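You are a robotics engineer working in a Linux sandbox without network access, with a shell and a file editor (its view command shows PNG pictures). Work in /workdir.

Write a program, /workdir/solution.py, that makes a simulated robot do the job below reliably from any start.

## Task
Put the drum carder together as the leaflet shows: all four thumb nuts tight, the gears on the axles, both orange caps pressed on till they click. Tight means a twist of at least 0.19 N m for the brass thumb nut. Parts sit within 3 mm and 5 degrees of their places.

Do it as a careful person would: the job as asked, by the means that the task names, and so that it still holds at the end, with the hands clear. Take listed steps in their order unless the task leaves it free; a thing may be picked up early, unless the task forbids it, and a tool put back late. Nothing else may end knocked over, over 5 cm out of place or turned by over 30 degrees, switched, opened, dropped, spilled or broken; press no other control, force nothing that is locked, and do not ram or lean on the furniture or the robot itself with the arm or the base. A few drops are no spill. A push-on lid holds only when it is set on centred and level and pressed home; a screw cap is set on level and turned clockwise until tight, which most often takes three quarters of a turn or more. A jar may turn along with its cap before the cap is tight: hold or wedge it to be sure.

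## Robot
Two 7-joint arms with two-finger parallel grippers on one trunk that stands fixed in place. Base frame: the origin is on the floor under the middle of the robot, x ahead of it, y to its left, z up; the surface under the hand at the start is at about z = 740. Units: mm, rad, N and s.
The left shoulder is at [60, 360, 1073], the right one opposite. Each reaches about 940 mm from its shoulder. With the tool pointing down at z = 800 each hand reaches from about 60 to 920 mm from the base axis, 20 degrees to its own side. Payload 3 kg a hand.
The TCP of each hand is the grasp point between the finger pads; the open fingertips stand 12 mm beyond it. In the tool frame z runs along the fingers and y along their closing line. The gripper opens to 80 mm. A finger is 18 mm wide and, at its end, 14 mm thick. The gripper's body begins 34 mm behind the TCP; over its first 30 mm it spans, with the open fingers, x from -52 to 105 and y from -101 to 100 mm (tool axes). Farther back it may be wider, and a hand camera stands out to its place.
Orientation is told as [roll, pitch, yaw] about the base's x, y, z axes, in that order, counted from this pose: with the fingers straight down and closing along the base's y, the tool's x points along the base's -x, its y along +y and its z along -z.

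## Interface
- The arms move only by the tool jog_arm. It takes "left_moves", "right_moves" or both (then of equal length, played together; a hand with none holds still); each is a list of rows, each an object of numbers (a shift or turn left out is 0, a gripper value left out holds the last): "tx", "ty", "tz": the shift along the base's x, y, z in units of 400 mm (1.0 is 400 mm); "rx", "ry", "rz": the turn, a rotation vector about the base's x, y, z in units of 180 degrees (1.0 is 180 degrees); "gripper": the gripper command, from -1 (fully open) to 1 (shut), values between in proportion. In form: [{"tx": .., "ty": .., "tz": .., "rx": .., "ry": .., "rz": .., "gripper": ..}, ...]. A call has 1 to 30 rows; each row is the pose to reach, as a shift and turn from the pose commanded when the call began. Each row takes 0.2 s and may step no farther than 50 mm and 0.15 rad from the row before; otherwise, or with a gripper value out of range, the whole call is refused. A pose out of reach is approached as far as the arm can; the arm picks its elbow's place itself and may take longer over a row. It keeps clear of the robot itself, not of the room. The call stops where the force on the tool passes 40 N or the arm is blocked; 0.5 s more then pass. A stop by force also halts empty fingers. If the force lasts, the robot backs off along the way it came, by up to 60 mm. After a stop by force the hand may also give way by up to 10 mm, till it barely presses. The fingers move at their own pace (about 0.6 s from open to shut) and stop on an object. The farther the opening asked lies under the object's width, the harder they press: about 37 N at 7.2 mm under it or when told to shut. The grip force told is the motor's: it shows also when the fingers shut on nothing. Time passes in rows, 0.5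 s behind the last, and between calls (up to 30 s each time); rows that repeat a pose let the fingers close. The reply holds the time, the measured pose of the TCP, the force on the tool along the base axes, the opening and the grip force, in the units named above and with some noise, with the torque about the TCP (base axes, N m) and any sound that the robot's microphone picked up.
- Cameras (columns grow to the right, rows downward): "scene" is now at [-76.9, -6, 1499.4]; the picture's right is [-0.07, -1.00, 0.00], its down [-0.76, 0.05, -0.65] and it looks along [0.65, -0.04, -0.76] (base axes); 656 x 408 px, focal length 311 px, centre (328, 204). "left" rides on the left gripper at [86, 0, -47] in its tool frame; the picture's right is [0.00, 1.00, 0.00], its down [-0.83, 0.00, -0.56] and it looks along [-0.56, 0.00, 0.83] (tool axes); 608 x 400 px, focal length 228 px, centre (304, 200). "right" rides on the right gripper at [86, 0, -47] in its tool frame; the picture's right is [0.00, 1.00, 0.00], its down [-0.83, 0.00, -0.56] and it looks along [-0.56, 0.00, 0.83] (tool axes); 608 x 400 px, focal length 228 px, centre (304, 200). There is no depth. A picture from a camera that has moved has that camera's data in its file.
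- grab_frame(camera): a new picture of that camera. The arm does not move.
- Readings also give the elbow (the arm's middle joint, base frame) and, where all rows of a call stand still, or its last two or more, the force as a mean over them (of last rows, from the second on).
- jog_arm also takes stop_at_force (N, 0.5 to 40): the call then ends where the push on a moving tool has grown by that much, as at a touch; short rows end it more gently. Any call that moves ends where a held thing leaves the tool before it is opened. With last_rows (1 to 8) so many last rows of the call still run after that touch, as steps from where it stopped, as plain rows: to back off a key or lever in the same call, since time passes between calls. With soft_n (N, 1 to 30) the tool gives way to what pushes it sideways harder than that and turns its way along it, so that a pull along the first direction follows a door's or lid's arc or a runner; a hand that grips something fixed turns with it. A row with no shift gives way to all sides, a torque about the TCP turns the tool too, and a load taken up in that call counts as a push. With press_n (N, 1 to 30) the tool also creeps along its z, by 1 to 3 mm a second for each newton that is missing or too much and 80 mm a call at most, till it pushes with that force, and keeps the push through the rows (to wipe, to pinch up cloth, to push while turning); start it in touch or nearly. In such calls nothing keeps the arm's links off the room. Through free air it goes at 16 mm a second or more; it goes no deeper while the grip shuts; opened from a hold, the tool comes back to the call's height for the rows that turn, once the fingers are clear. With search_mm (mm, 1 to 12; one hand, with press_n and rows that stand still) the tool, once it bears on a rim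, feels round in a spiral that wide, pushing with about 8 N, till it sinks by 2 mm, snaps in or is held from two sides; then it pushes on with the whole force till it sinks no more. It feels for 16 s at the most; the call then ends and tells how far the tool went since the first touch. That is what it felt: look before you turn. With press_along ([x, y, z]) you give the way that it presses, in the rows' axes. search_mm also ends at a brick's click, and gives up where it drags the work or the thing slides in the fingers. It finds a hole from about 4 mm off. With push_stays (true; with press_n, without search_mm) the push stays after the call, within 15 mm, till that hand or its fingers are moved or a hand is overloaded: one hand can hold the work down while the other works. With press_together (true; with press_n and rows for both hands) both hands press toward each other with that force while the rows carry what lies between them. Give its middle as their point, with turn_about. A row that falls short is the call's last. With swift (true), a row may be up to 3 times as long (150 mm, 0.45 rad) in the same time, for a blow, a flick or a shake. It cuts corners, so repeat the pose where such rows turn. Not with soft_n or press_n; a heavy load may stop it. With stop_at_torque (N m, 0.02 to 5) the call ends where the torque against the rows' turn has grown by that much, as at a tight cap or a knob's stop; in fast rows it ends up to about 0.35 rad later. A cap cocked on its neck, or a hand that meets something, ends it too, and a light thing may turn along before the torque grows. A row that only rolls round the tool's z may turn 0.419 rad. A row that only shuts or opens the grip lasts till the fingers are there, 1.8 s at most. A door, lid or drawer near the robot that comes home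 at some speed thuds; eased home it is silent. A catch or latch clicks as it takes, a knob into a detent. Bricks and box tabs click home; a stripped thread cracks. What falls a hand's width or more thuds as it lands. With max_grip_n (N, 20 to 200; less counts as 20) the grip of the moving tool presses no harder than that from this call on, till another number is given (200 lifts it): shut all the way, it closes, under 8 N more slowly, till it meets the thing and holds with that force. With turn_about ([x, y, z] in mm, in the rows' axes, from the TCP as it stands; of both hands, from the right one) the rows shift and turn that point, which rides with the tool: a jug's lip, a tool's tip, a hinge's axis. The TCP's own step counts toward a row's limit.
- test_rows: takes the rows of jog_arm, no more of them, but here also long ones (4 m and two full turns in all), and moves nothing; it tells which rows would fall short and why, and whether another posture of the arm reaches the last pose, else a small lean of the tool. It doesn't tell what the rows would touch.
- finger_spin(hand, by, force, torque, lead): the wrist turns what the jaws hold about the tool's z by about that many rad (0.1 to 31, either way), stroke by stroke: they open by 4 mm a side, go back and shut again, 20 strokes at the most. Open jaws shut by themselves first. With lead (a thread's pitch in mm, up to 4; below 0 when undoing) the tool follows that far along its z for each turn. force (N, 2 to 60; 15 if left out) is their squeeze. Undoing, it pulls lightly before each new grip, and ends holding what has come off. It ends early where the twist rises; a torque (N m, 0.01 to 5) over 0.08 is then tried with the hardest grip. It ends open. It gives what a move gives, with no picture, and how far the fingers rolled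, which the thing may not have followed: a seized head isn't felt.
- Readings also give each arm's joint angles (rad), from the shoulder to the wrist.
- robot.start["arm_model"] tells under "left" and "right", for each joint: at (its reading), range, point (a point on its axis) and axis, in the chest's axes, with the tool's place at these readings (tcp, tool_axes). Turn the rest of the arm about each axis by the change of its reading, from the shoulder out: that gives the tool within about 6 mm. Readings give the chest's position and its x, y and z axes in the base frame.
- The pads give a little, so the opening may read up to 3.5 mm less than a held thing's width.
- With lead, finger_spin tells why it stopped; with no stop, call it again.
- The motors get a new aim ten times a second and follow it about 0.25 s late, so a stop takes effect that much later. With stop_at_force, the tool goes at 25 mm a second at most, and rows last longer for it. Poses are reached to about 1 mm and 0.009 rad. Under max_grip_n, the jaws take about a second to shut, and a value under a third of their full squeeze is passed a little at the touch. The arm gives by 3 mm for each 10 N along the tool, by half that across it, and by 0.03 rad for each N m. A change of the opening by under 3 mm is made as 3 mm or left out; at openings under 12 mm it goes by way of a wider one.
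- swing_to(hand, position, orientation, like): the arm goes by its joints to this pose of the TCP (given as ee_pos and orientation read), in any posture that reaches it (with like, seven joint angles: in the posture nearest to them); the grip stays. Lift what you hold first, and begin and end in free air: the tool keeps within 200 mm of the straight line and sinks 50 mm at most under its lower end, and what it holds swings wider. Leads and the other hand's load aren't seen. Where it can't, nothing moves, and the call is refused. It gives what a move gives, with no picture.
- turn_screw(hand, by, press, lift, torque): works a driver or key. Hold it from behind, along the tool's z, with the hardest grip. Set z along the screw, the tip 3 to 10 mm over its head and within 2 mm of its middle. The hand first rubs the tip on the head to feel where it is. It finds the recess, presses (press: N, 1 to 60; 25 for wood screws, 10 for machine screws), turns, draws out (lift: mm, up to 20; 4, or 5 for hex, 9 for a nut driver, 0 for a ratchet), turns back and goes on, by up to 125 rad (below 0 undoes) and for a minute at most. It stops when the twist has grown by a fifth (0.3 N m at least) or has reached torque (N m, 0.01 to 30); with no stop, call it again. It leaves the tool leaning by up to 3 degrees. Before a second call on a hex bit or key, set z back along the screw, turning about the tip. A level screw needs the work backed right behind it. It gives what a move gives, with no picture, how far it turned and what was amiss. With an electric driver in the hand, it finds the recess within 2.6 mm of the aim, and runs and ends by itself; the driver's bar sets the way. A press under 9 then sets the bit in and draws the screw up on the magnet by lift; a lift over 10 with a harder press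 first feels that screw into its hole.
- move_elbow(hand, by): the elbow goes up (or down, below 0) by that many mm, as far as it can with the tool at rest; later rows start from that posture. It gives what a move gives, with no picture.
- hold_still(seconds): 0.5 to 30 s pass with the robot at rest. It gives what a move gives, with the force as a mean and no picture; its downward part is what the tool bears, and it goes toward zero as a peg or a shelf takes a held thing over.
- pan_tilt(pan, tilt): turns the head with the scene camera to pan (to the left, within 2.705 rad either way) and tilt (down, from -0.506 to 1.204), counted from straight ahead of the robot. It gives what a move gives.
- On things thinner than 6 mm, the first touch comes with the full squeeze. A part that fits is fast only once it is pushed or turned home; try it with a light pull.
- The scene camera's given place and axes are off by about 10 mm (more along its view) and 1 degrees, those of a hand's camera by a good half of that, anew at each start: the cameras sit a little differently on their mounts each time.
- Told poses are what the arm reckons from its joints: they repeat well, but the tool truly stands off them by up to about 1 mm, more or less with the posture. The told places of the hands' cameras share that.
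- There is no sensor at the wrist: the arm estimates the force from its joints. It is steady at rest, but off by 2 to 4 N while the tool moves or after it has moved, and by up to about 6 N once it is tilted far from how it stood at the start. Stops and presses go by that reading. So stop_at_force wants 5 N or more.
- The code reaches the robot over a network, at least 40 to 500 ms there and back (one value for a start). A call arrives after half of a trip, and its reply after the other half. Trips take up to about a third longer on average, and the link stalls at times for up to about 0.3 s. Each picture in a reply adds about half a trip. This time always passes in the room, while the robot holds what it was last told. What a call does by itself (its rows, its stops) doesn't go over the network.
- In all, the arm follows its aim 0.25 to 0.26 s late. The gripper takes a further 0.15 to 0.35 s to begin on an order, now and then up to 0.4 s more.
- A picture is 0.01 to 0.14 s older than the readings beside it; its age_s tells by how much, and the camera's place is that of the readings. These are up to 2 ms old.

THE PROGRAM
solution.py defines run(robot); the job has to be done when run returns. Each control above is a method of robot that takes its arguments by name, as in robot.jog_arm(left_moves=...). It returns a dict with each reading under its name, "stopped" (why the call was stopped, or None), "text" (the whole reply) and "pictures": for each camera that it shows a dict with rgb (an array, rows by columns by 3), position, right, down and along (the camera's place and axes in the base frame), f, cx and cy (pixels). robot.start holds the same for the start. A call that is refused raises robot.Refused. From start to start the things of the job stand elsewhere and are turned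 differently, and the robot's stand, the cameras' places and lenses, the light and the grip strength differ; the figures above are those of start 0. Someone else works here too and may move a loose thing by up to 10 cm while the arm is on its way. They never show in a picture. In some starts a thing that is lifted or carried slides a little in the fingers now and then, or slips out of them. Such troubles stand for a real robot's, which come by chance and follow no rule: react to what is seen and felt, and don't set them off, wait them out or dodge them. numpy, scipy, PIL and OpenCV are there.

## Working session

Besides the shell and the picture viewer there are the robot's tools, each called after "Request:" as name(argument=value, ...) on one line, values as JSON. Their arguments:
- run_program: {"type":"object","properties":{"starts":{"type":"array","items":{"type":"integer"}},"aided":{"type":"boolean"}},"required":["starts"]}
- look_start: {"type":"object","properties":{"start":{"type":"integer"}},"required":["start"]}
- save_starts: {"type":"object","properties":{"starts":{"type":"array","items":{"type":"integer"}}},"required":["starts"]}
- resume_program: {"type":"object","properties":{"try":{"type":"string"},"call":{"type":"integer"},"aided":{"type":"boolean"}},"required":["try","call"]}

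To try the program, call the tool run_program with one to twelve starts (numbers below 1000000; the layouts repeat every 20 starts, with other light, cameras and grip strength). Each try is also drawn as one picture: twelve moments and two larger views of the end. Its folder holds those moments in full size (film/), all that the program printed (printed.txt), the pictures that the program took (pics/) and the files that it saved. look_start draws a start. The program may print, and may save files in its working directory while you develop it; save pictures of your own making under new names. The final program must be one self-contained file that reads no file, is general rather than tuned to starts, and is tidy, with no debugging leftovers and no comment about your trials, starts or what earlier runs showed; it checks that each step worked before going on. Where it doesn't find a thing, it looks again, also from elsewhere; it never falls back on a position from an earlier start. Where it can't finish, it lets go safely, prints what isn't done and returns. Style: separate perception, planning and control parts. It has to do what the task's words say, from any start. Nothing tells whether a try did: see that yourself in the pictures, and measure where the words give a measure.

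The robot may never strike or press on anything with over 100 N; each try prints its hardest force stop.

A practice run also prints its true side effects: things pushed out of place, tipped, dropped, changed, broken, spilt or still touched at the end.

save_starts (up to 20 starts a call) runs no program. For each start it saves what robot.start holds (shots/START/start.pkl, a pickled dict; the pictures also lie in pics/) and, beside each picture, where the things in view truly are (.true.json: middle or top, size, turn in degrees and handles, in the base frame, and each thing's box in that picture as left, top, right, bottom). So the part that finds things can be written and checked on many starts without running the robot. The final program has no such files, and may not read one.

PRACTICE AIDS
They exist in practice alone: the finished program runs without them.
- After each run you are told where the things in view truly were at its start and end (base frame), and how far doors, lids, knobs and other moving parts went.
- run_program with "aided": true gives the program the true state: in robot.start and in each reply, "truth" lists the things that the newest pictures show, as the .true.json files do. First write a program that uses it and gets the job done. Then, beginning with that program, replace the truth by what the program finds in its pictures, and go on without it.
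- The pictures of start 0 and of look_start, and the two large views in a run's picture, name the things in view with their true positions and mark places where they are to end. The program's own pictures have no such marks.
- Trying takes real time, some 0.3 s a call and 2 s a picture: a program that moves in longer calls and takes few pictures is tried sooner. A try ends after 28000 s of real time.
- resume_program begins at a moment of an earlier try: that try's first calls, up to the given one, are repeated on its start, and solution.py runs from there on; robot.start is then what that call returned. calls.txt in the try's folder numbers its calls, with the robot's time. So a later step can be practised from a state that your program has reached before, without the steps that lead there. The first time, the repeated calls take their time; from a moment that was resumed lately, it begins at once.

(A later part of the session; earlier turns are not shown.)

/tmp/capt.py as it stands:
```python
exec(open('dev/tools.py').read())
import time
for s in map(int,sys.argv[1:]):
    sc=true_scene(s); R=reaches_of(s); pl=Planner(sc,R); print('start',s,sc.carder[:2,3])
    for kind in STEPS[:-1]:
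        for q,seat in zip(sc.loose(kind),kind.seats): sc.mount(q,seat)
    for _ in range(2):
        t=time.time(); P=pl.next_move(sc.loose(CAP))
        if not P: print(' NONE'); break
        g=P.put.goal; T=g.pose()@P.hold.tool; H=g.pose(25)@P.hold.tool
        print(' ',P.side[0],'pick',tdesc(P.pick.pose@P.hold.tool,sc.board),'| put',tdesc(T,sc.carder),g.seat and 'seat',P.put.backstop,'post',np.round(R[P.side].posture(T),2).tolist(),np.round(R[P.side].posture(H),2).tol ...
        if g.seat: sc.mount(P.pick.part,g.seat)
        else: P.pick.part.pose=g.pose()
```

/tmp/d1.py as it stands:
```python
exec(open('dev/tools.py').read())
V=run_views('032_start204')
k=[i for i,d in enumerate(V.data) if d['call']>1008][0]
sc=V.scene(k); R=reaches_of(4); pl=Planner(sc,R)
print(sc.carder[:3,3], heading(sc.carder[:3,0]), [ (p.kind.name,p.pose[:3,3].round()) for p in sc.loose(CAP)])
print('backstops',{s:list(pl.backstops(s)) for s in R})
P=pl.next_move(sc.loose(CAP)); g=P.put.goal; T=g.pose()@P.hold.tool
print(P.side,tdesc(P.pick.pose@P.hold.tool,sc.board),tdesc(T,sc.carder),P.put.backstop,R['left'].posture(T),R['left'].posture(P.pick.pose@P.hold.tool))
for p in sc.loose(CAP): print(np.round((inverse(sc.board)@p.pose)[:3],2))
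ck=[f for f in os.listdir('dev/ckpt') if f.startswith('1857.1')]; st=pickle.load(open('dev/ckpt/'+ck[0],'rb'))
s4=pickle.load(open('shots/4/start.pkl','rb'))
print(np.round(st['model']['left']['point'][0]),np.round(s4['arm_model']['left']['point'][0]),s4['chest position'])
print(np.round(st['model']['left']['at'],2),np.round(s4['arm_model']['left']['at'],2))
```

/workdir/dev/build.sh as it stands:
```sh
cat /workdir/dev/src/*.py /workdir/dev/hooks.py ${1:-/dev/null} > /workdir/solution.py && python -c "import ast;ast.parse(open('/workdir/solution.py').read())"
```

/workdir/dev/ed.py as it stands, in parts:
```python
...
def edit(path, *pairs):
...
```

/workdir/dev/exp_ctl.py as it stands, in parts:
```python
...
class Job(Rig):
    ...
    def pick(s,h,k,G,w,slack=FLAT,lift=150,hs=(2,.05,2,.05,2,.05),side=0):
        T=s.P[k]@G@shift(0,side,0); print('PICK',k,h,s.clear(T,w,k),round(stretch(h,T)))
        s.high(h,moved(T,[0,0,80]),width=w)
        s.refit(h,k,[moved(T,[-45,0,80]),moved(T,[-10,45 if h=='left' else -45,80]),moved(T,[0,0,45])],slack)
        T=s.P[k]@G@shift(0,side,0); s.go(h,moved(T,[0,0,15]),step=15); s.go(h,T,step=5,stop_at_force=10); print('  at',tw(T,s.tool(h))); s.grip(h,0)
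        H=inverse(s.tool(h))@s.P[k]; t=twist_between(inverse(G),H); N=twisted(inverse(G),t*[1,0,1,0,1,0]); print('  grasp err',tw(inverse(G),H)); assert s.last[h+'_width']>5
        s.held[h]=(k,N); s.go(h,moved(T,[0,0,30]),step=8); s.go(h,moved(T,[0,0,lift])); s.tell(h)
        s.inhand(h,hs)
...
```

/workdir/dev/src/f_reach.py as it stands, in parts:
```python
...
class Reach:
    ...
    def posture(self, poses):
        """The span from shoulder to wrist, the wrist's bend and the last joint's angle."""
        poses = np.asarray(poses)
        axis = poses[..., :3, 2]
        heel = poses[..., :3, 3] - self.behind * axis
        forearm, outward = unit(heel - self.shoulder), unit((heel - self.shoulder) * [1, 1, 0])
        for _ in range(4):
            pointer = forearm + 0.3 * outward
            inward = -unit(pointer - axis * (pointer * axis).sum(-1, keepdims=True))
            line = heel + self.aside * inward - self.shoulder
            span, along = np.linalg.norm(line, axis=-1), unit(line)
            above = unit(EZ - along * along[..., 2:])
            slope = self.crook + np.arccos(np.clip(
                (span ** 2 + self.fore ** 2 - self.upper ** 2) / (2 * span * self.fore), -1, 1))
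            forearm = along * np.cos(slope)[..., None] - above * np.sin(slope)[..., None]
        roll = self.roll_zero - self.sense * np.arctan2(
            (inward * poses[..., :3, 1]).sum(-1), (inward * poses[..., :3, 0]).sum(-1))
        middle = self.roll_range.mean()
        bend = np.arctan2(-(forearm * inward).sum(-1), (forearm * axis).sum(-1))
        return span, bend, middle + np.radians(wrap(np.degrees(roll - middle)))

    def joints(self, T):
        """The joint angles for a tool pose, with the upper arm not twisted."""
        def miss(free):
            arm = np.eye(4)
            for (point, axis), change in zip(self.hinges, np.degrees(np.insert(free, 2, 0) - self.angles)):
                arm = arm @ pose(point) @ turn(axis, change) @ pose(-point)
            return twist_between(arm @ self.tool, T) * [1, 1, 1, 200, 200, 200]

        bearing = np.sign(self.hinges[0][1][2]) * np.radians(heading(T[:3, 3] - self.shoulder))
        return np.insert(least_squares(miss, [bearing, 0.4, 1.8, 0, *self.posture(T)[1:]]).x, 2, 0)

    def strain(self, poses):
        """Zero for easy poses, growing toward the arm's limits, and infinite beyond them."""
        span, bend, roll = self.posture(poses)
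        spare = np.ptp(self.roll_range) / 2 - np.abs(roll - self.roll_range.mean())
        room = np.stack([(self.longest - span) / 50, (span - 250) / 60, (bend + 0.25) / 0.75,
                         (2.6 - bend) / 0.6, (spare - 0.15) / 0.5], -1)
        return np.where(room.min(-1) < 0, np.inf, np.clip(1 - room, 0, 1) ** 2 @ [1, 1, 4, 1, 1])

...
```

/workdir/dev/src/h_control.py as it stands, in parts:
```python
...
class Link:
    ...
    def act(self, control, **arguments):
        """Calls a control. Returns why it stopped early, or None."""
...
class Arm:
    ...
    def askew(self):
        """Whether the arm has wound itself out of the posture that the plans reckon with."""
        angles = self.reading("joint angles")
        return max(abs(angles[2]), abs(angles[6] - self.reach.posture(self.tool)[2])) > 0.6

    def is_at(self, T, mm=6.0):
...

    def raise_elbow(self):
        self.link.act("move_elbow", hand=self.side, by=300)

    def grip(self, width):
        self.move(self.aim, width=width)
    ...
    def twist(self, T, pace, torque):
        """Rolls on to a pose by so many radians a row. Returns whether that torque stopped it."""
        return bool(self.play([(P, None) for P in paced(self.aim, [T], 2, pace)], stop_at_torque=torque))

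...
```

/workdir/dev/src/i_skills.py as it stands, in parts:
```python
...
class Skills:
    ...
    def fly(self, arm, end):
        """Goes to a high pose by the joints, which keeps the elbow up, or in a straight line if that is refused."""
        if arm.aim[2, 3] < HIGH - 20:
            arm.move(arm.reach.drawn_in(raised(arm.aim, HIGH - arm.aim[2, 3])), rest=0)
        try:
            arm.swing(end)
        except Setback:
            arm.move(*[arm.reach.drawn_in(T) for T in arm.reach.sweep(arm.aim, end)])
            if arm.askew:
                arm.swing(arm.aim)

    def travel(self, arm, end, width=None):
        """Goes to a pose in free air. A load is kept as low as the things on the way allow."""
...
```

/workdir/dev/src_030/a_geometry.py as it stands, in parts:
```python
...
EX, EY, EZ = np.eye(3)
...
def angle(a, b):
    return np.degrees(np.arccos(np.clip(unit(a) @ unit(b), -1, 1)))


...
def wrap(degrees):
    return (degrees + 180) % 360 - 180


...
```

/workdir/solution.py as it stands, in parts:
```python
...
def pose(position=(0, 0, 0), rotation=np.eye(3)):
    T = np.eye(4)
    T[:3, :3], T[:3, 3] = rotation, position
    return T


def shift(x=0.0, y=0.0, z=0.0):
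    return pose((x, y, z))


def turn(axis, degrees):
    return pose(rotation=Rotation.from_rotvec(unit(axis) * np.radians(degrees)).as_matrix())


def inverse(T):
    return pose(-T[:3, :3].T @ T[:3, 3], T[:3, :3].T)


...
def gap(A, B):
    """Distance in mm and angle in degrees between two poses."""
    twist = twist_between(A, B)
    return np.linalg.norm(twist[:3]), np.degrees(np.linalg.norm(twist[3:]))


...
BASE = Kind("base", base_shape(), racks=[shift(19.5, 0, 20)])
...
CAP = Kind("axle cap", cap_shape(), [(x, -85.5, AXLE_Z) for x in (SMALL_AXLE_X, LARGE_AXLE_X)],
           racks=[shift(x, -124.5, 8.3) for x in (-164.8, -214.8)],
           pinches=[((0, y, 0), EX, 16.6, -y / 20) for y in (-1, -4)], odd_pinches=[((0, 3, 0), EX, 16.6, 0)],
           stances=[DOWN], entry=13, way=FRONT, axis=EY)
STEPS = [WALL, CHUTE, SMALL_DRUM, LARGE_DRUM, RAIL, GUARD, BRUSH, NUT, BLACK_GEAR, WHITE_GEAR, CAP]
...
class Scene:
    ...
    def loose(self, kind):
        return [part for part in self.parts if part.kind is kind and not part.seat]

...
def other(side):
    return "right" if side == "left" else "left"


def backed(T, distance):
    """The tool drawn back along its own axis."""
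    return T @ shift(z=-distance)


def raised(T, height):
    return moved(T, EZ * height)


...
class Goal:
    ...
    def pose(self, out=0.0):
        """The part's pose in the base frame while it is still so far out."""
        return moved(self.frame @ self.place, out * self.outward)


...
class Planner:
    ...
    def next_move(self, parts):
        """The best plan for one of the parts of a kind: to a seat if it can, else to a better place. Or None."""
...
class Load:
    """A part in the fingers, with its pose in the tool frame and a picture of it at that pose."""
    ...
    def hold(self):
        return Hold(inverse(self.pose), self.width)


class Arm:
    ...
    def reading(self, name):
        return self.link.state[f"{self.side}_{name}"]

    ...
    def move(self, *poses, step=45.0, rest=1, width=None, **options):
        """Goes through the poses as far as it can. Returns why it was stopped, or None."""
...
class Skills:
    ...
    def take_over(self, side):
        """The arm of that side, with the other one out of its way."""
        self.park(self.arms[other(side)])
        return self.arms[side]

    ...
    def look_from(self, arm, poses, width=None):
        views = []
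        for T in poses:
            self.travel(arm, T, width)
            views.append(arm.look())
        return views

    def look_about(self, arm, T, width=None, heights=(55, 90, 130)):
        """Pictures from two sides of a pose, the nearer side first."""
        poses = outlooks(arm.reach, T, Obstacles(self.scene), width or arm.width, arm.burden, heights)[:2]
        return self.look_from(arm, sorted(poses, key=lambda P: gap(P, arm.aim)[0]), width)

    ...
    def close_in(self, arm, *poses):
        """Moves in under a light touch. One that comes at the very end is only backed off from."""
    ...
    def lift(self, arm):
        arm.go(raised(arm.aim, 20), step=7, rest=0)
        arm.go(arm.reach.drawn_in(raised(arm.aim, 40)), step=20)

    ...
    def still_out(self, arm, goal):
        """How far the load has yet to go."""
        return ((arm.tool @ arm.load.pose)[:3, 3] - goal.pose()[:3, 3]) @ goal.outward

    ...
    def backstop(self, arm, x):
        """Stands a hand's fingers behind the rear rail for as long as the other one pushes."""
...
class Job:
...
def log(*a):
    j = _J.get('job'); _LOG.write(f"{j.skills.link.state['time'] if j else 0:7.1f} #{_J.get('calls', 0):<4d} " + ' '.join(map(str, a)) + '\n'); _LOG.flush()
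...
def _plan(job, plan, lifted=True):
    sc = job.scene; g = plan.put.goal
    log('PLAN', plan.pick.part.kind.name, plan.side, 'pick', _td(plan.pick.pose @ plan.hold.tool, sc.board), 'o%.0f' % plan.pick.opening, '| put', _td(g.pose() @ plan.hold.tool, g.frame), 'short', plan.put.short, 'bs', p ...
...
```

```bash
cd /workdir/dev; grep -n "posture(" src/*.py hooks.py | cut -c1-170; cat > /tmp/p4.py <<'EOF'
exec(open('ed.py').read())
edit('src/f_reach.py',
'''"""The span from shoulder to wrist, the wrist's bend and the last joint's angle."""''',
'''"""The span from shoulder to wrist, the wrist's bend, the last joint's angle and the forearm's twist."""''',
'''        return span, bend, middle + np.radians(wrap(np.degrees(roll - middle)))
''','''        twist = np.arccos(np.clip((np.cross(axis, inward) * np.cross(EZ, outward)).sum(-1), -1, 1))
        return span, bend, middle + np.radians(wrap(np.degrees(roll - middle))), twist
''',
'*self.posture(T)[1:]]', '*self.posture(T)[1:3]]',
'span, bend, roll = self.posture(poses)', 'span, bend, roll, twist = self.posture(poses)',
'(spare - 0.15) / 0.5], -1)', '(spare - 0.15) / 0.5, (2.1 - twist) / 0.8], -1)',
'@ [1, 1, 4, 1, 1])', '@ [1, 1, 4, 1, 1, 4])')
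edit('src/h_control.py',
'''        return max(abs(angles[2]), abs(angles[6] - self.reach.posture(self.tool)[2])) > 0.6
''','''        return abs(angles[2]) > 0.6 or abs(angles[4]) > 2.1 or abs(angles[6] - self.reach.posture(self.tool)[2]) > 1.0
''',
'''    def raise_elbow(self):
        self.link.act("move_elbow", hand=self.side, by=300)

''','')
edit('src/i_skills.py',
'''        if arm.askew:
            arm.raise_elbow()
        if not arm.load and (distance > 250 or degrees > 65 or arm.askew):
''','''        if arm.askew or not arm.load and (distance > 250 or degrees > 65):
''')
EOF
python /tmp/p4.py; cd ..; sh dev/build.sh; sed -i 's/,np.round(R\[P.side\].posture(H),2).tolist(),np.round(R\[P.side\].posture(raised(H,110)),2).tolist(),np.round(R\[P.side\].joints(T)\[4:\],2).tolist()/,"pick",np.round(R[P.side].posture(P.pick.pose@P.hold.tool),2).tolist(),np.round(R[P.side].joints(P.pick.pose@P.hold.tool)[4:],2).tolist()/' /tmp/capt.py; export OMP_NUM_THREADS=1; (python /tmp/capt.py 0 1 2 3 4  > /tmp/c1.txt 2>&1 &  python /tmp/capt.py 6 7 8 10 11 17 > /tmp/c2.txt 2>&1; wait); cat /tmp/c1.txt /tmp/c2.txt | sed 's/  */ /g'; python /tmp/d1.py | sed -n 3p; grep -h -A1 "TRY left 18 20 25" runs/031_*/log.txt | cut -c1-220
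```

```text
src/f_reach.py:52:    def posture(self, poses):
src/f_reach.py:82:        return np.insert(least_squares(miss, [bearing, 0.4, 1.8, 0, *self.posture(T)[1:]]).x, 2, 0)
src/f_reach.py:86:        span, bend, roll = self.posture(poses)
src/f_reach.py:96:            if self.posture(T)[0] < self.longest - 3:
src/f_reach.py:105:        rolled = np.degrees(self.posture(end)[2] - self.posture(start)[2])
src/g_planner.py:429:            if np.isfinite(cost) and np.abs(np.diff(self.reaches[side].posture(stroke)[2])).max() < 1:
src/h_control.py:81:        return max(abs(angles[2]), abs(angles[6] - self.reach.posture(self.tool)[2])) > 0.6
hooks.py:43:    if not r and 'press_n' not in k and (d[0] > 4 or d[1] > 2) and not _J.get('quiet'): log('   off by', np.array(d), arm.side, np.array(arm.reading('joint an
start 0 [ 644.78 -143.68]
 l pick [-165 -131 17] y90 l[15 0] | put [-55 -92 64] y94 l[ 16 -29] seat 0 post [525.59, 0.35, -0.38, 0.87] pick [474.13, 0.08, 0.34, 0.15] [-0.42, 0.09, 0.56] 2
 l pick [-215 -132 16] y90 l[25 0] | put [ 21 -93 64] y86 l[25 19] seat -12 post [579.97, 0.67, 1.0, 0.71] pick [470.88, -0.08, 0.99, 0.87] [0.36, -0.23, -0.18] 1
start 1 [644.78 -43.68]
 l pick [-215 -131 17] y90 l[15 0] | put [-55 -92 64] y94 l[ 16 -29] seat 0 post [479.43, 0.41, -0.59, 0.93] pick [433.34, -0.02, -0.11, 0.06] [0.41, -0.01, -0.4] 1
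 l pick [-165 -131 16] y90 l[20 0] | put [ 22 -92 63] y85 l[21 29] seat -12 post [536.03, 0.77, 0.96, 0.78] pick [422.4, -0.16, 0.13, 0.09] [0.14, -0.16, -0.07] 1
start 2 [594.78 -93.68]
 l pick [-165 -130 17] y90 l[10 0] | put [-56 -91 63] y94 l[ 11 -40] seat -12 post [474.85, 0.57, -0.65, 1.11] pick [420.94, 0.08, 0.24, 0.08] [-0.26, 0.08, 0.38] 1
 l pick [-215 -131 16] y90 l[20 0] | put [ 22 -92 63] y85 l[21 29] seat -12 post [544.25, 0.84, 1.02, 0.74] pick [397.09, -0.19, 0.4, 0.33] [0.16, -0.22, -0.06] 1
start 3 [644.78 56.32]
 l pick [-215 -131 17] y90 l[15 0] | put [-55 -92 64] y94 l[ 16 -29] seat 0 post [446.35, 0.48, -0.75, 0.92] pick [420.61, -0.02, -0.49, 0.25] [0.91, 0.04, -1.02] 1
 l pick [-165 -131 16] y90 l[20 0] | put [ 22 -92 63] y85 l[21 29] seat -12 post [470.71, 0.63, 0.98, 0.88] pick [409.92, -0.12, -0.71, 0.56] [-0.41, -0.21, 0.18] 2
start 4 [594.78 6.32]
 l pick [-215 -130 17] y90 l[10 0] | put [-56 -91 63] y94 l[ 11 -40] seat -12 post [435.02, 0.65, -0.78, 1.06] pick [389.14, 0.01, -0.21, 0.08] [0.42, 0.02, -0.48] 2
 l pick [-165 -131 16] y90 l[20 0] | put [ 22 -92 63] y85 l[21 29] seat -12 post [469.84, 0.7, 1.05, 0.83] pick [441.25, -0.05, -1.62, 1.59] [-0.05, -0.29, 0.01] 1
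start 6 [694.78 -43.68]
 l pick [-215 -131 17] y90 l[15 0] | put [-55 -92 64] y94 l[ 16 -29] seat 0 post [520.28, 0.46, -0.53, 0.86] pick [479.97, 0.08, -0.14, 0.06] [0.18, 0.08, -0.24] 2
 l pick [-165 -131 17] y90 l[15 0] | put [ 23 -92 63] y85 l[16 39] seat 0 post [599.14, 1.03, 0.84, 0.8] pick [478.03, 0.07, 0.01, 0.0] [-0.01, 0.07, 0.02] 1
start 7 [644.78 -93.68]
 l pick [-165 -131 17] y90 l[15 0] | put [-55 -92 64] y94 l[ 16 -29] seat 0 post [501.16, 0.38, -0.49, 0.91] pick [451.51, 0.02, 0.22, 0.1] [-0.43, 0.04, 0.48] 1
 l pick [-215 -132 16] y90 l[25 0] | put [ 21 -93 64] y86 l[25 19] seat -12 post [543.29, 0.59, 1.02, 0.76] pick [474.47, -0.08, 1.23, 1.2] [0.07, -0.27, -0.03] 0
start 8 [ 594.78 -143.68]
 l pick [-165 -130 17] y90 l[10 0] | put [-56 -91 63] y94 l[ 11 -40] seat -12 post [499.78, 0.54, -0.58, 1.11] pick [445.13, 0.13, 0.35, 0.1] [-0.27, 0.13, 0.47] 1
 l pick [-215 -131 17] y90 l[15 0] | put [ 23 -92 63] y85 l[16 39] seat 0 post [620.34, 1.19, 0.94, 0.71] pick [423.47, -0.03, 0.31, 0.16] [-0.77, 0.01, 0.81] 2
start 10 [594.78 -43.68]
 l pick [-165 -130 17] y90 l[10 0] | put [-56 -91 63] y94 l[ 11 -40] seat -12 post [453.31, 0.61, -0.72, 1.09] pick [400.99, 0.03, 0.11, 0.04] [-0.19, 0.03, 0.23] 2
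 l pick [-215 -131 16] y90 l[20 0] | put [ 22 -92 63] y85 l[21 29] seat -12 post [506.17, 0.77, 1.04, 0.78] pick [386.34, -0.21, -0.49, 0.46] [-0.07, -0.26, 0.02] 1
start 11 [644.78 6.32]
 l pick [-215 -131 17] y90 l[15 0] | put [-55 -92 64] y94 l[ 16 -29] seat 0 post [461.14, 0.44, -0.67, 0.93] pick [424.4, -0.03, -0.3, 0.15] [0.76, 0.01, -0.79] 1
 l pick [-165 -131 17] y90 l[15 0] | put [ 23 -92 63] y85 l[16 39] seat 0 post [532.33, 0.95, 0.93, 0.83] pick [418.71, -0.05, -0.11, 0.06] [0.62, -0.02, -0.58] 2
start 17 [694.78 -93.68]
 l pick [-165 -131 17] y90 l[15 0] | put [-55 -92 64] y94 l[ 16 -29] seat 0 post [540.14, 0.44, -0.43, 0.84] pick [495.03, 0.11, 0.14, 0.06] [-0.16, 0.11, 0.22] 1
 l pick [-215 -132 16] y90 l[25 0] | put [ 21 -93 64] y86 l[25 19] seat -12 post [574.88, 0.6, 0.93, 0.73] pick [472.4, -0.18, 0.01, 0.01] [0.01, -0.17, -0.01] 0
left [-214 -129   15] y90 l[10  0] [-55 -91  61] y94 l[ 11 -40] -12 (np.float64(434.2678275954296), np.float64(0.6602712042906989), np.float64(-0.7969024899424569), np.float64(1.0598273511052962)) (np.float64(391.1319281134639), np.float64(0.00994271554788319), np.float64(-0.2179934114421619), np.float64(0.07991374296623836))
  167.1 #69   TRY left 18 20 25 swung True backstop off 0.5 pushed to 45.2 ang 0.3 
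      hover [0.95, 0.52, 0.02, 1.86, -0.76, 0.88, -2.03] push [1.0, 0.68, -0.11, 1.62, -0.63, 0.89, -2.2] back [0.35, 0.44, 0.0, 1.93, 0.01, 0.77, -2.48] [568.04, 0.88, -2.19]
--
  152.8 #69   TRY left 18 20 25 swung True backstop off 0.5 pushed to 0.7 ang 0.3 
      hover [0.64, 0.26, -0.02, 2.29, -1.01, 0.6, -2.05] push [0.62, 0.32, -0.02, 2.21, -0.98, 0.61, -2.1] back [0.53, 0.86, 0.06, 1.21, -0.05, 1.07, -2.23] [455.42, 0.59, -2.28]
--
  154.3 #69   TRY left 18 20 25 swung True backstop off 0.4 pushed to 45.0 ang 0.1 
      hover [0.78, 0.25, -0.01, 2.3, -0.95, 0.67, -1.98] push [1.56, 0.57, -0.86, 2.14, -0.25, 0.48, -2.51] back [0.51, 0.62, 0.06, 1.62, -0.04, 0.9, -2.25] [453.3, 0.66, -2.19]
--
  146.2 #69   TRY left 18 20 25 swung True backstop off 0.5 pushed to 45.2 ang 0.1 
      hover [0.78, 0.58, 0.01, 1.78, -0.79, 0.81, -2.17] push [0.99, 0.78, -0.3, 1.5, -0.46, 0.8, -2.44] back [0.33, 0.77, 0.05, 1.37, -0.04, 1.0, -2.44] [589.09, 0.82, -2.34]
```

```bash
cd /workdir/dev; cat > x3.py <<'EOF'
def _x(job):
    sk=job.skills; L=sk.link; A=sk.arms; sc=job.scene; _J['quiet']=1
    w=np.array([t['centre'] for t in (L.state['truth']['things'] if isinstance(L.state['truth'],dict) else L.state['truth']) if 'white' in t['name']][0],float)
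    C=shift(*np.round((w-[440,-131,799])/50)*50)@pose((640,-160,0))@turn(EZ,-108)@shift(-17,-.5,767+60)
    sc.base.pose=C; sc.board=C@inverse(BASE.racks[0])
    for kind in STEPS[:-1]:
        for p,seat in zip(sc.loose(kind),kind.seats): p.seat=seat; p.pose=C@shift(*seat)
    sc.assembly=BASE.shape
    for p,r in zip(sc.loose(CAP),CAP.racks): p.pose=sc.board@r
    q=lambda a: np.array(a.reading('joint angles')).round(2).tolist()
    Arm.look=lambda arm: log('      at',arm.side,q(arm),'ASKEW' if arm.askew else ''); Skills.find_carder=lambda *a: True; Arm.notice_loss=lambda a: None
    log('carder',C[:3,3])
    for _ in range(2):
        P=job.planner.next_move(sc.loose(CAP)); _plan(job,P); part=P.pick.part; goal=P.put.goal
        try:
            arm=sk.take_over(P.side); T=P.pick.pose@P.hold.tool
            sk.look_about(arm,T,33); sk.look_from(arm,[backed(T,45)],33); sk.close_in(arm,backed(T,33),T); log('  PICK',np.round(gap(T,arm.tool),1),q(arm))
            arm.load=Load(part,inverse(P.hold.tool),16,None); part.pose=None; sk.lift(arm)
            H=goal.pose(goal.entry+12)@P.hold.tool
            sk.look_about(arm,raised(H,66),heights=(15,45,80)); sk.look_from(arm,[H])
            with sk.backstop(A[other(arm.side)],P.put.backstop):
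                arm.move(goal.pose(-40)@P.hold.tool,step=6); log('  TRY pushed to %.1f'%-sk.still_out(arm,goal),q(arm),q(A[other(arm.side)]))
                arm.aim=arm.tool; arm.move(H)
        except Setback as e: log('  TRY setback',e)
        arm.load=None; part.seat=goal.seat; part.pose=goal.pose(); arm.move(raised(arm.aim,60))
Job.assemble=_x
EOF
cd ..; sh dev/build.sh dev/x3.py; tail -2 solution.py
```

```text
        arm.load=None; part.seat=goal.seat; part.pose=goal.pose(); arm.move(raised(arm.aim,60))
Job.assemble=_x
```

Request:
run_program(starts=[203,204,108,217,110,106,0,211], aided=true)

```text
start 203: the program ran to its end; ended at 88 s after 46 calls; force stops 0; side effects: none; picture: runs/033_start203/film.png
truly, at the start (base frame, mm): carder side wall middle [727.0, 332.0, 781.0], turned -18.0 degrees; green bearing rail middle [698.0, 246.0, 761.0], turned -18.0 degrees; carder side wall middle [712.0, 288.0, 781.0], turned -18.0 degrees; green bearing rail middle [686.0, 208.0, 761.0], turned -18.0 degrees; carder feed chute middle [541.0, 377.0, 769.0], turned -108.0 degrees; large carding drum middle [589.0, -149.0, 797.0], turned -108.0 degrees; small carding drum middle [405.0, -120.0, 777.0], turned -108.0 degrees; packer brush bar middle [500.0, 252.0, 759.0], turned -108.0 degrees; red drum guard middle [516.0, 304.0, 759.0], turned -108.0 degrees; large white gear middle [440.0, 69.0, 799.0], turned -108.0 degrees; black crank gear middle [395.0, -22.0, 787.0], turned -108.0 degrees; brass thumb nut middle [470.0, -19.0, 754.0], turned 81.0 degrees; brass thumb nut middle [441.0, 310.0, 754.0], turned -179.0 degrees; brass thumb nut middle [445.0, 192.0, 754.0], turned -70.0 degrees; brass thumb nut middle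 [487.0, 143.0, 754.0], turned -108.0 degrees; orange axle cap middle [599.0, 318.0, 755.0], turned -108.0 degrees
truly, at the end (base frame, mm): carder side wall middle [727.0, 332.0, 781.0], turned -18.0 degrees; green bearing rail middle [698.0, 246.0, 761.0], turned -18.0 degrees; carder side wall middle [712.0, 288.0, 781.0], turned -18.0 degrees; green bearing rail middle [686.0, 208.0, 761.0], turned -18.0 degrees; carder feed chute middle [541.0, 377.0, 769.0], turned -108.0 degrees; large carding drum middle [589.0, -149.0, 797.0], turned -108.0 degrees; small carding drum middle [405.0, -120.0, 777.0], turned -108.0 degrees; packer brush bar middle [500.0, 252.0, 759.0], turned -108.0 degrees; red drum guard middle [516.0, 304.0, 759.0], turned -108.0 degrees; large white gear middle [440.0, 69.0, 799.0], turned -108.0 degrees; black crank gear middle [395.0, -22.0, 787.0], turned -108.0 degrees; brass thumb nut middle [470.0, -19.0, 754.0], turned 81.0 degrees; brass thumb nut middle [441.0, 310.0, 754.0], turned -179.0 degrees; brass thumb nut middle [445.0, 192.0, 754.0], turned -70.0 degrees; brass thumb nut middle [487.0, 143.0, 754.0], turned -108.0 degrees; orange axle cap middle [599.0, 318.0, 755.0], turned -108.0 degrees
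The drum carder is put together.

start 204: the program ran to its end; ended at 85 s after 45 calls; force stops 0; side effects: none; picture: runs/033_start204/film.png
truly, at the start (base frame, mm): carder side wall middle [677.0, 282.0, 781.0], turned -18.0 degrees; green bearing rail middle [648.0, 196.0, 761.0], turned -18.0 degrees; carder side wall middle [662.0, 238.0, 781.0], turned -18.0 degrees; green bearing rail middle [636.0, 158.0, 761.0], turned -18.0 degrees; carder feed chute middle [382.0, 332.0, 765.0], turned 106.0 degrees; large carding drum middle [539.0, -199.0, 797.0], turned -108.0 degrees; small carding drum middle [355.0, -170.0, 777.0], turned -108.0 degrees; packer brush bar middle [450.0, 202.0, 759.0], turned -108.0 degrees; red drum guard middle [466.0, 254.0, 759.0], turned -108.0 degrees; large white gear middle [390.0, 19.0, 799.0], turned -108.0 degrees; black crank gear middle [345.0, -72.0, 787.0], turned -108.0 degrees; brass thumb nut middle [433.0, -26.0, 754.0], turned -86.0 degrees; brass thumb nut middle [369.0, 218.0, 751.0], turned 39.0 degrees; brass thumb nut middle [507.0, 319.0, 754.0], turned -126.0 degrees; brass thumb nut middle [353.0, 172.0, 752.0], turned -47.0 degrees; orange axle cap middle [549.0, 268.0, 755.0], turned -108.0 degrees
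truly, at the end (base frame, mm): carder side wall middle [677.0, 282.0, 781.0], turned -18.0 degrees; green bearing rail middle [648.0, 196.0, 761.0], turned -18.0 degrees; carder side wall middle [662.0, 238.0, 781.0], turned -18.0 degrees; green bearing rail middle [636.0, 158.0, 761.0], turned -18.0 degrees; carder feed chute middle [382.0, 332.0, 765.0], turned 106.0 degrees; large carding drum middle [539.0, -199.0, 797.0], turned -108.0 degrees; small carding drum middle [355.0, -170.0, 777.0], turned -108.0 degrees; packer brush bar middle [450.0, 202.0, 759.0], turned -108.0 degrees; red drum guard middle [466.0, 254.0, 759.0], turned -108.0 degrees; large white gear middle [390.0, 19.0, 799.0], turned -108.0 degrees; black crank gear middle [345.0, -72.0, 787.0], turned -108.0 degrees; brass thumb nut middle [433.0, -26.0, 754.0], turned -86.0 degrees; brass thumb nut middle [369.0, 218.0, 751.0], turned 39.0 degrees; brass thumb nut middle [507.0, 319.0, 754.0], turned -126.0 degrees; brass thumb nut middle [353.0, 172.0, 752.0], turned -47.0 degrees; orange axle cap middle [549.0, 268.0, 755.0], turned -108.0 degrees
The drum carder is put together.

start 108: the program ran to its end; ended at 97 s after 45 calls; force stops 0; side effects: none; picture: runs/033_start108/film.png
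truly, at the start (base frame, mm): carder side wall middle [677.0, 132.0, 781.0], turned -18.0 degrees; green bearing rail middle [648.0, 46.0, 761.0], turned -18.0 degrees; carder side wall middle [662.0, 88.0, 781.0], turned -18.0 degrees; green bearing rail middle [636.0, 8.0, 761.0], turned -18.0 degrees; carder feed chute middle [369.0, 141.0, 762.0], turned -64.0 degrees; large carding drum middle [539.0, -349.0, 797.0], turned -108.0 degrees; small carding drum middle [355.0, -320.0, 777.0], turned -108.0 degrees; packer brush bar middle [450.0, 52.0, 759.0], turned -108.0 degrees; red drum guard middle [466.0, 104.0, 759.0], turned -108.0 degrees; large white gear middle [390.0, -131.0, 799.0], turned -108.0 degrees; black crank gear middle [345.0, -222.0, 787.0], turned -108.0 degrees; brass thumb nut middle [401.0, 12.0, 754.0], turned -108.0 degrees; brass thumb nut middle [383.0, -42.0, 754.0], turned 153.0 degrees; brass thumb nut middle [428.0, -157.0, 754.0], turned -88.0 degrees; brass thumb nut middle [369.0, 75.0, 750.0], turned 107.0 degrees; orange axle cap middle [549.0, 118.0, 755.0], turned -108.0 degrees
truly, at the end (base frame, mm): carder side wall middle [677.0, 132.0, 781.0], turned -18.0 degrees; green bearing rail middle [648.0, 46.0, 761.0], turned -18.0 degrees; carder side wall middle [662.0, 88.0, 781.0], turned -18.0 degrees; green bearing rail middle [636.0, 8.0, 761.0], turned -18.0 degrees; carder feed chute middle [369.0, 141.0, 762.0], turned -64.0 degrees; large carding drum middle [539.0, -349.0, 797.0], turned -108.0 degrees; small carding drum middle [355.0, -320.0, 777.0], turned -108.0 degrees; packer brush bar middle [450.0, 52.0, 759.0], turned -108.0 degrees; red drum guard middle [466.0, 104.0, 759.0], turned -108.0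 degrees; large white gear middle [390.0, -131.0, 799.0], turned -108.0 degrees; black crank gear middle [345.0, -222.0, 787.0], turned -108.0 degrees; brass thumb nut middle [401.0, 12.0, 754.0], turned -108.0 degrees; brass thumb nut middle [383.0, -42.0, 754.0], turned 153.0 degrees; brass thumb nut middle [428.0, -157.0, 754.0], turned -88.0 degrees; brass thumb nut middle [369.0, 75.0, 750.0], turned 107.0 degrees; orange axle cap middle [549.0, 118.0, 755.0], turned -108.0 degrees
The drum carder is put together.

start 217: the program ran to its end; ended at 83 s after 45 calls; force stops 0; side effects: none; picture: runs/033_start217/film.png
truly, at the start (base frame, mm): carder side wall middle [777.0, 182.0, 781.0], turned -18.0 degrees; green bearing rail middle [748.0, 95.0, 761.0], turned -18.0 degrees; carder side wall middle [762.0, 138.0, 781.0], turned -18.0 degrees; green bearing rail middle [736.0, 57.0, 761.0], turned -18.0 degrees; carder feed chute middle [473.0, 241.0, 762.0], turned 102.0 degrees; large carding drum middle [639.0, -299.0, 797.0], turned -108.0 degrees; small carding drum middle [455.0, -270.0, 777.0], turned -108.0 degrees; packer brush bar middle [550.0, 102.0, 759.0], turned -108.0 degrees; red drum guard middle [567.0, 154.0, 759.0], turned -108.0 degrees; large white gear middle [490.0, -81.0, 799.0], turned -108.0 degrees; black crank gear middle [445.0, -172.0, 787.0], turned -108.0 degrees; brass thumb nut middle [480.0, 37.0, 754.0], turned -157.0 degrees; brass thumb nut middle [446.0, 53.0, 750.0], turned 60.0 degrees; brass thumb nut middle [500.0, -186.0, 754.0], turned 66.0 degrees; brass thumb nut middle [538.0, -12.0, 754.0], turned 29.0 degrees; orange axle cap middle [649.0, 168.0, 755.0], turned -108.0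 degrees
truly, at the end (base frame, mm): carder side wall middle [777.0, 182.0, 781.0], turned -18.0 degrees; green bearing rail middle [748.0, 95.0, 761.0], turned -18.0 degrees; carder side wall middle [762.0, 138.0, 781.0], turned -18.0 degrees; green bearing rail middle [736.0, 57.0, 761.0], turned -18.0 degrees; carder feed chute middle [473.0, 241.0, 762.0], turned 102.0 degrees; large carding drum middle [639.0, -299.0, 797.0], turned -108.0 degrees; small carding drum middle [455.0, -270.0, 777.0], turned -108.0 degrees; packer brush bar middle [550.0, 102.0, 759.0], turned -108.0 degrees; red drum guard middle [567.0, 154.0, 759.0], turned -108.0 degrees; large white gear middle [490.0, -81.0, 799.0], turned -108.0 degrees; black crank gear middle [445.0, -172.0, 787.0], turned -108.0 degrees; brass thumb nut middle [480.0, 37.0, 754.0], turned -157.0 degrees; brass thumb nut middle [446.0, 53.0, 750.0], turned 60.0 degrees; brass thumb nut middle [500.0, -186.0, 754.0], turned 66.0 degrees; brass thumb nut middle [538.0, -12.0, 754.0], turned 29.0 degrees; orange axle cap middle [649.0, 168.0, 755.0], turned -108.0 degrees
The drum carder is put together.

start 110: the program ran to its end; ended at 84 s after 45 calls; force stops 0; side effects: none; picture: runs/033_start110/film.png
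truly, at the start (base frame, mm): carder side wall middle [677.0, 232.0, 781.0], turned -18.0 degrees; green bearing rail middle [648.0, 145.0, 761.0], turned -18.0 degrees; carder side wall middle [662.0, 188.0, 781.0], turned -18.0 degrees; green bearing rail middle [636.0, 107.0, 761.0], turned -18.0 degrees; carder feed chute middle [373.0, 223.0, 766.0], turned -96.0 degrees; large carding drum middle [539.0, -249.0, 797.0], turned -108.0 degrees; small carding drum middle [355.0, -220.0, 777.0], turned -108.0 degrees; packer brush bar middle [450.0, 152.0, 759.0], turned -108.0 degrees; red drum guard middle [467.0, 204.0, 759.0], turned -108.0 degrees; large white gear middle [390.0, -31.0, 799.0], turned -108.0 degrees; black crank gear middle [345.0, -122.0, 787.0], turned -108.0 degrees; brass thumb nut middle [418.0, -112.0, 754.0], turned -13.0 degrees; brass thumb nut middle [350.0, 147.0, 747.0], turned -99.0 degrees; brass thumb nut middle [344.0, 67.0, 754.0], turned -167.0 degrees; brass thumb nut middle [369.0, 57.0, 754.0], turned 1.0 degrees; orange axle cap middle [549.0, 218.0, 755.0], turned -108.0 degrees
truly, at the end (base frame, mm): carder side wall middle [677.0, 232.0, 781.0], turned -18.0 degrees; green bearing rail middle [648.0, 145.0, 761.0], turned -18.0 degrees; carder side wall middle [662.0, 188.0, 781.0], turned -18.0 degrees; green bearing rail middle [636.0, 107.0, 761.0], turned -18.0 degrees; carder feed chute middle [373.0, 223.0, 766.0], turned -96.0 degrees; large carding drum middle [539.0, -249.0, 797.0], turned -108.0 degrees; small carding drum middle [355.0, -220.0, 777.0], turned -108.0 degrees; packer brush bar middle [450.0, 152.0, 759.0], turned -108.0 degrees; red drum guard middle [467.0, 204.0, 759.0], turned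 -108.0 degrees; large white gear middle [390.0, -31.0, 799.0], turned -108.0 degrees; black crank gear middle [345.0, -122.0, 787.0], turned -108.0 degrees; brass thumb nut middle [418.0, -112.0, 754.0], turned -13.0 degrees; brass thumb nut middle [350.0, 147.0, 747.0], turned -99.0 degrees; brass thumb nut middle [344.0, 67.0, 754.0], turned -167.0 degrees; brass thumb nut middle [369.0, 57.0, 754.0], turned 1.0 degrees; orange axle cap middle [549.0, 218.0, 755.0], turned -108.0 degrees
The drum carder is put together.

start 106: the program ran to its end; ended at 90 s after 43 calls; force stops 0; side effects: none; picture: runs/033_start106/film.png
truly, at the start (base frame, mm): carder side wall middle [777.0, 232.0, 781.0], turned -18.0 degrees; green bearing rail middle [748.0, 145.0, 761.0], turned -18.0 degrees; carder side wall middle [762.0, 188.0, 781.0], turned -18.0 degrees; green bearing rail middle [736.0, 107.0, 761.0], turned -18.0 degrees; carder feed chute middle [591.0, 277.0, 769.0], turned -108.0 degrees; large carding drum middle [639.0, -249.0, 797.0], turned -108.0 degrees; small carding drum middle [455.0, -220.0, 777.0], turned -108.0 degrees; packer brush bar middle [550.0, 152.0, 759.0], turned -108.0 degrees; red drum guard middle [567.0, 204.0, 759.0], turned -108.0 degrees; large white gear middle [490.0, -31.0, 799.0], turned -108.0 degrees; black crank gear middle [445.0, -122.0, 787.0], turned -108.0 degrees; brass thumb nut middle [463.0, 259.0, 747.0], turned -94.0 degrees; brass thumb nut middle [531.0, -100.0, 754.0], turned -107.0 degrees; brass thumb nut middle [471.0, 199.0, 747.0], turned -161.0 degrees; brass thumb nut middle [553.0, -29.0, 754.0], turned -58.0 degrees; orange axle cap middle [649.0, 218.0, 755.0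], turned -108.0 degrees
truly, at the end (base frame, mm): carder side wall middle [777.0, 232.0, 781.0], turned -18.0 degrees; green bearing rail middle [748.0, 145.0, 761.0], turned -18.0 degrees; carder side wall middle [762.0, 188.0, 781.0], turned -18.0 degrees; green bearing rail middle [736.0, 107.0, 761.0], turned -18.0 degrees; carder feed chute middle [591.0, 277.0, 769.0], turned -108.0 degrees; large carding drum middle [639.0, -249.0, 797.0], turned -108.0 degrees; small carding drum middle [455.0, -220.0, 777.0], turned -108.0 degrees; packer brush bar middle [550.0, 152.0, 759.0], turned -108.0 degrees; red drum guard middle [567.0, 204.0, 759.0], turned -108.0 degrees; large white gear middle [490.0, -31.0, 799.0], turned -108.0 degrees; black crank gear middle [445.0, -122.0, 787.0], turned -108.0 degrees; brass thumb nut middle [463.0, 259.0, 747.0], turned -94.0 degrees; brass thumb nut middle [531.0, -100.0, 754.0], turned -107.0 degrees; brass thumb nut middle [471.0, 199.0, 747.0], turned -161.0 degrees; brass thumb nut middle [553.0, -29.0, 754.0], turned -58.0 degrees; orange axle cap middle [649.0, 218.0, 755.0], turned -108.0 degrees
The drum carder is put together.

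start 0: the program ran to its end; ended at 92 s after 45 calls; force stops 0; side effects: none; picture: runs/033_start0/film.png
truly, at the start (base frame, mm): carder side wall middle [727.0, 132.0, 781.0], turned -18.0 degrees; green bearing rail middle [698.0, 46.0, 761.0], turned -18.0 degrees; carder side wall middle [712.0, 88.0, 781.0], turned -18.0 degrees; green bearing rail middle [686.0, 8.0, 761.0], turned -18.0 degrees; carder feed chute middle [541.0, 177.0, 769.0], turned -108.0 degrees; large carding drum middle [589.0, -349.0, 797.0], turned -108.0 degrees; small carding drum middle [405.0, -320.0, 777.0], turned -108.0 degrees; packer brush bar middle [500.0, 52.0, 759.0], turned -108.0 degrees; red drum guard middle [516.0, 104.0, 759.0], turned -108.0 degrees; large white gear middle [440.0, -131.0, 799.0], turned -108.0 degrees; black crank gear middle [395.0, -222.0, 787.0], turned -108.0 degrees; brass thumb nut middle [396.0, 17.0, 748.0], turned -128.0 degrees; brass thumb nut middle [422.0, 87.0, 748.0], turned -174.0 degrees; brass thumb nut middle [419.0, 170.0, 747.0], turned 180.0 degrees; brass thumb nut middle [494.0, -218.0, 754.0], turned -161.0 degrees; orange axle cap middle [599.0, 118.0, 755.0], turned -108.0 degrees
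truly, at the end (base frame, mm): carder side wall middle [727.0, 132.0, 781.0], turned -18.0 degrees; green bearing rail middle [698.0, 46.0, 761.0], turned -18.0 degrees; carder side wall middle [712.0, 88.0, 781.0], turned -18.0 degrees; green bearing rail middle [686.0, 8.0, 761.0], turned -18.0 degrees; carder feed chute middle [541.0, 177.0, 769.0], turned -108.0 degrees; large carding drum middle [589.0, -349.0, 797.0], turned -108.0 degrees; small carding drum middle [405.0, -320.0, 777.0], turned -108.0 degrees; packer brush bar middle [500.0, 52.0, 759.0], turned -108.0 degrees; red drum guard middle [516.0, 104.0, 759.0], turned -108.0 degrees; large white gear middle [440.0, -131.0, 799.0], turned -108.0 degrees; black crank gear middle [395.0, -222.0, 787.0], turned -108.0 degrees; brass thumb nut middle [396.0, 17.0, 748.0], turned -128.0 degrees; brass thumb nut middle [422.0, 87.0, 748.0], turned -174.0 degrees; brass thumb nut middle [419.0, 170.0, 747.0], turned 180.0 degrees; brass thumb nut middle [494.0, -218.0, 754.0], turned -161.0 degrees; orange axle cap middle [599.0, 118.0, 755.0], turned -108.0 degrees
The drum carder is put together.

start 211: the program ran to its end; ended at 83 s after 45 calls; force stops 0; side effects: none; picture: runs/033_start211/film.png
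truly, at the start (base frame, mm): carder side wall middle [727.0, 282.0, 781.0], turned -18.0 degrees; green bearing rail middle [698.0, 195.0, 761.0], turned -18.0 degrees; carder side wall middle [712.0, 238.0, 781.0], turned -18.0 degrees; green bearing rail middle [686.0, 157.0, 761.0], turned -18.0 degrees; carder feed chute middle [541.0, 327.0, 769.0], turned -108.0 degrees; large carding drum middle [589.0, -199.0, 797.0], turned -108.0 degrees; small carding drum middle [405.0, -170.0, 777.0], turned -108.0 degrees; packer brush bar middle [500.0, 202.0, 759.0], turned -108.0 degrees; red drum guard middle [517.0, 254.0, 759.0], turned -108.0 degrees; large white gear middle [440.0, 19.0, 799.0], turned -108.0 degrees; black crank gear middle [395.0, -72.0, 787.0], turned -108.0 degrees; brass thumb nut middle [471.0, 100.0, 754.0], turned -73.0 degrees; brass thumb nut middle [502.0, -21.0, 754.0], turned -37.0 degrees; brass thumb nut middle [424.0, 320.0, 747.0], turned 15.0 degrees; brass thumb nut middle [415.0, 268.0, 747.0], turned -122.0 degrees; orange axle cap middle [599.0, 268.0, 755.0], turned -108.0 degrees
truly, at the end (base frame, mm): carder side wall middle [727.0, 282.0, 781.0], turned -18.0 degrees; green bearing rail middle [698.0, 195.0, 761.0], turned -18.0 degrees; carder side wall middle [712.0, 238.0, 781.0], turned -18.0 degrees; green bearing rail middle [686.0, 157.0, 761.0], turned -18.0 degrees; carder feed chute middle [541.0, 327.0, 769.0], turned -108.0 degrees; large carding drum middle [589.0, -199.0, 797.0], turned -108.0 degrees; small carding drum middle [405.0, -170.0, 777.0], turned -108.0 degrees; packer brush bar middle [500.0, 202.0, 759.0], turned -108.0 degrees; red drum guard middle [517.0, 254.0, 759.0], turned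 -108.0 degrees; large white gear middle [440.0, 19.0, 799.0], turned -108.0 degrees; black crank gear middle [395.0, -72.0, 787.0], turned -108.0 degrees; brass thumb nut middle [471.0, 100.0, 754.0], turned -73.0 degrees; brass thumb nut middle [502.0, -21.0, 754.0], turned -37.0 degrees; brass thumb nut middle [424.0, 320.0, 747.0], turned 15.0 degrees; brass thumb nut middle [415.0, 268.0, 747.0], turned -122.0 degrees; orange axle cap middle [599.0, 268.0, 755.0], turned -108.0 degrees
The drum carder is put together.
```

```bash
cd /workdir; for r in runs/033_*; do echo $r; grep -E "TRY|PLAN|ASKEW|stopped|SETB|off by" $r/log.txt | sed 's/  */ /g; s/.*| put/  put/' | cut -c1-150; done; grep -h PICK runs/033_start20[34]/log.txt
```

```text
runs/033_start0
  put [-55 -92 64] y94 l[ 16 -29] short 0.0 bs 0 seat 
 15.4 #8 at left [-0.08, 0.3, 0.71, 2.17, 0.6, 0.39, -0.19] ASKEW
 35.5 #17 TRY pushed to 40.3 [0.41, 0.59, 0.26, 1.86, 0.75, 0.38, -0.3] [0.29, 0.54, 0.02, 1.75, -0.01, 0.84, -2.51]
  put [ 21 -93 64] y86 l[25 19] short 0.0 bs -12 seat 
 58.7 #29 at left [1.62, 0.5, -0.86, 1.97, -0.24, 0.62, 0.66] ASKEW
 78.2 #38 TRY pushed to 40.3 [0.88, 0.7, -0.04, 1.59, -0.72, 0.76, 0.96] [0.29, 0.56, 0.04, 1.72, -0.03, 0.87, -2.49]
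runs/033_start106
  put [-55 -92 64] y94 l[ 16 -29] short 0.0 bs 0 seat 
 33.9 #16 TRY pushed to 40.0 [0.05, 0.6, 0.46, 1.88, 0.56, 0.44, -0.33] [0.39, 0.81, 0.03, 1.29, -0.02, 1.04, -2.4]
  put [ 22 -92 63] y85 l[21 29] short 0.0 bs -12 seat 
 76.2 #36 TRY pushed to 39.5 [1.0, 0.69, -0.34, 1.66, -0.58, 0.77, 0.76] [0.43, 0.84, -0.01, 1.23, 0.01, 1.07, -2.4]
runs/033_start108
  put [-55 -92 64] y94 l[ 16 -29] short 0.0 bs 0 seat 
 16.5 #8 at left [-0.06, 0.18, 0.74, 2.3, 0.78, 0.37, -0.29] ASKEW
 37.6 #17 TRY pushed to 39.9 [0.35, 0.51, 0.38, 2.02, 0.78, 0.28, -0.3] [0.3, 0.41, 0.03, 1.96, -0.02, 0.77, -2.49]
  put [ 21 -93 64] y86 l[25 19] short 0.0 bs -12 seat 
 62.2 #29 at left [1.66, 0.37, -0.81, 2.08, -0.43, 0.65, 0.84] ASKEW
 82.8 #38 TRY pushed to 39.9 [0.94, 0.61, -0.05, 1.74, -0.76, 0.75, 1.06] [0.31, 0.43, 0.04, 1.93, -0.02, 0.78, -2.46]
runs/033_start110
  put [-55 -92 64] y94 l[ 16 -29] short 0.0 bs 0 seat 
 17.4 #10 at left [0.03, 0.26, 0.6, 2.38, 1.13, 0.29, -0.72] ASKEW
 31.6 #16 TRY pushed to 40.2 [-0.14, 0.46, 0.73, 2.22, 0.67, 0.25, -0.4] [0.44, 0.52, 0.04, 1.79, -0.03, 0.84, -2.33]
  put [ 21 -93 64] y86 l[25 19] short 0.0 bs -12 seat 
 71.0 #38 TRY pushed to 40.0 [1.28, 0.48, -0.54, 2.08, -0.59, 0.47, 0.94] [0.46, 0.54, 0.04, 1.75, -0.03, 0.85, -2.32]
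runs/033_start203
  put [-55 -92 64] y94 l[ 16 -29] short 0.0 bs 0 seat 
 32.6 #16 TRY pushed to 40.3 [-0.42, 0.49, 0.78, 2.2, 0.52, 0.37, -0.46] [0.54, 0.82, 0.04, 1.28, -0.04, 1.05, -2.24]
  put [ 21 -93 64] y86 l[25 19] short 0.0 bs -12 seat 
 57.6 #30 at left [1.8, 0.06, -1.3, 2.42, -0.85, 0.45, 0.85] ASKEW
 76.0 #39 TRY pushed to 16.5 [0.62, 0.32, -0.07, 2.22, -1.06, 0.46, 1.12] [0.54, 0.86, 0.05, 1.21, -0.05, 1.08, -2.23]
runs/033_start204
  put [-55 -92 64] y94 l[ 16 -29] short 0.0 bs 0 seat 
 31.4 #16 TRY pushed to 40.0 [-0.37, 0.44, 0.87, 2.3, 0.61, 0.26, -0.43] [0.48, 0.59, 0.06, 1.68, -0.04, 0.88, -2.26]
  put [ 23 -92 63] y85 l[16 39] short 0.0 bs 0 seat 
 72.4 #38 TRY pushed to 39.8 [1.08, 0.49, -0.28, 1.96, -0.76, 0.96, 0.93] [0.5, 0.59, 0.05, 1.67, -0.04, 0.88, -2.26]
runs/033_start211
  put [-55 -92 64] y94 l[ 16 -29] short 0.0 bs 0 seat 
 31.7 #16 TRY pushed to 39.8 [-0.23, 0.5, 0.69, 2.14, 0.58, 0.35, -0.42] [0.48, 0.72, 0.03, 1.44, -0.02, 0.98, -2.31]
  put [ 23 -92 63] y85 l[16 39] short 0.0 bs 0 seat 
 70.9 #38 TRY pushed to 39.7 [0.89, 0.56, -0.15, 1.82, -0.82, 0.99, 0.9] [0.49, 0.72, 0.02, 1.44, -0.02, 0.98, -2.31]
runs/033_start217
  put [-55 -92 64] y94 l[ 16 -29] short 0.0 bs 0 seat 
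 13.6 #8 at left [-0.11, 0.34, 0.61, 2.08, 0.58, 0.5, -0.27] ASKEW
 32.6 #17 TRY pushed to 39.6 [0.26, 0.63, 0.31, 1.79, 0.65, 0.45, -0.31] [0.32, 0.74, 0.05, 1.41, -0.04, 0.99, -2.46]
  put [ 21 -93 64] y86 l[25 19] short 0.0 bs -12 seat 
 52.9 #29 at left [1.46, 0.48, -0.81, 1.99, -0.26, 0.55, 0.57] ASKEW
 70.7 #38 TRY pushed to 39.9 [0.77, 0.7, -0.05, 1.61, -0.74, 0.69, 0.89] [0.34, 0.76, 0.04, 1.37, -0.03, 1.01, -2.45]
   10.9 #5      PICK [0.3 0.2] [-0.01, 0.38, 0.1, 2.43, 0.22, 0.09, -0.45]
   52.6 #27     PICK [0.4 0.1] [-0.14, 0.41, 0.35, 2.53, 0.32, -0.22, -0.49]
   10.2 #5      PICK [0.5 0.1] [0.07, 0.3, 0.12, 2.57, 0.09, 0.01, -0.22]
   51.1 #27     PICK [0.7 0.3] [0.26, 0.3, 0.03, 2.59, 0.03, 0.0, -0.06]
```

```bash
cd /workdir; for r in runs/033_*; do stat -c '%w %y' $r/log.txt | cut -c12-19,47-55; done; ls -l --time-style=full-iso runs/032_start204/pics | sed -n '2p;$p' | cut -c30-; stat -c '%w %y' runs/032_start204/log.txt; for r in runs/030_*; do stat -c '%w %y' $r/log.txt| cut -c12-19,47-55; done; nproc; uptime
```

```text
06:57:38 06:58:38
06:57:13 06:58:13
06:57:13 06:58:20
06:57:38 06:58:35
06:57:14 06:58:17
06:57:14 06:58:14
06:57:37 06:58:33
06:57:36 06:58:30
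00 1970-01-01 00:00:00.000000000 +0000 1003_right.json
70 1970-01-01 00:00:00.000000000 +0000 998_right.png
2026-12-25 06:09:06.531444679 +0000 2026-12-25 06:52:33.885743408 +0000
21:52:20 23:28:00
21:52:20 05:38:57
21:52:20 22:59:23
21:52:17 22:56:12
2
 06:59:08 up 15:03,  0 users,  load average: 0.16, 0.16, 0.07
```

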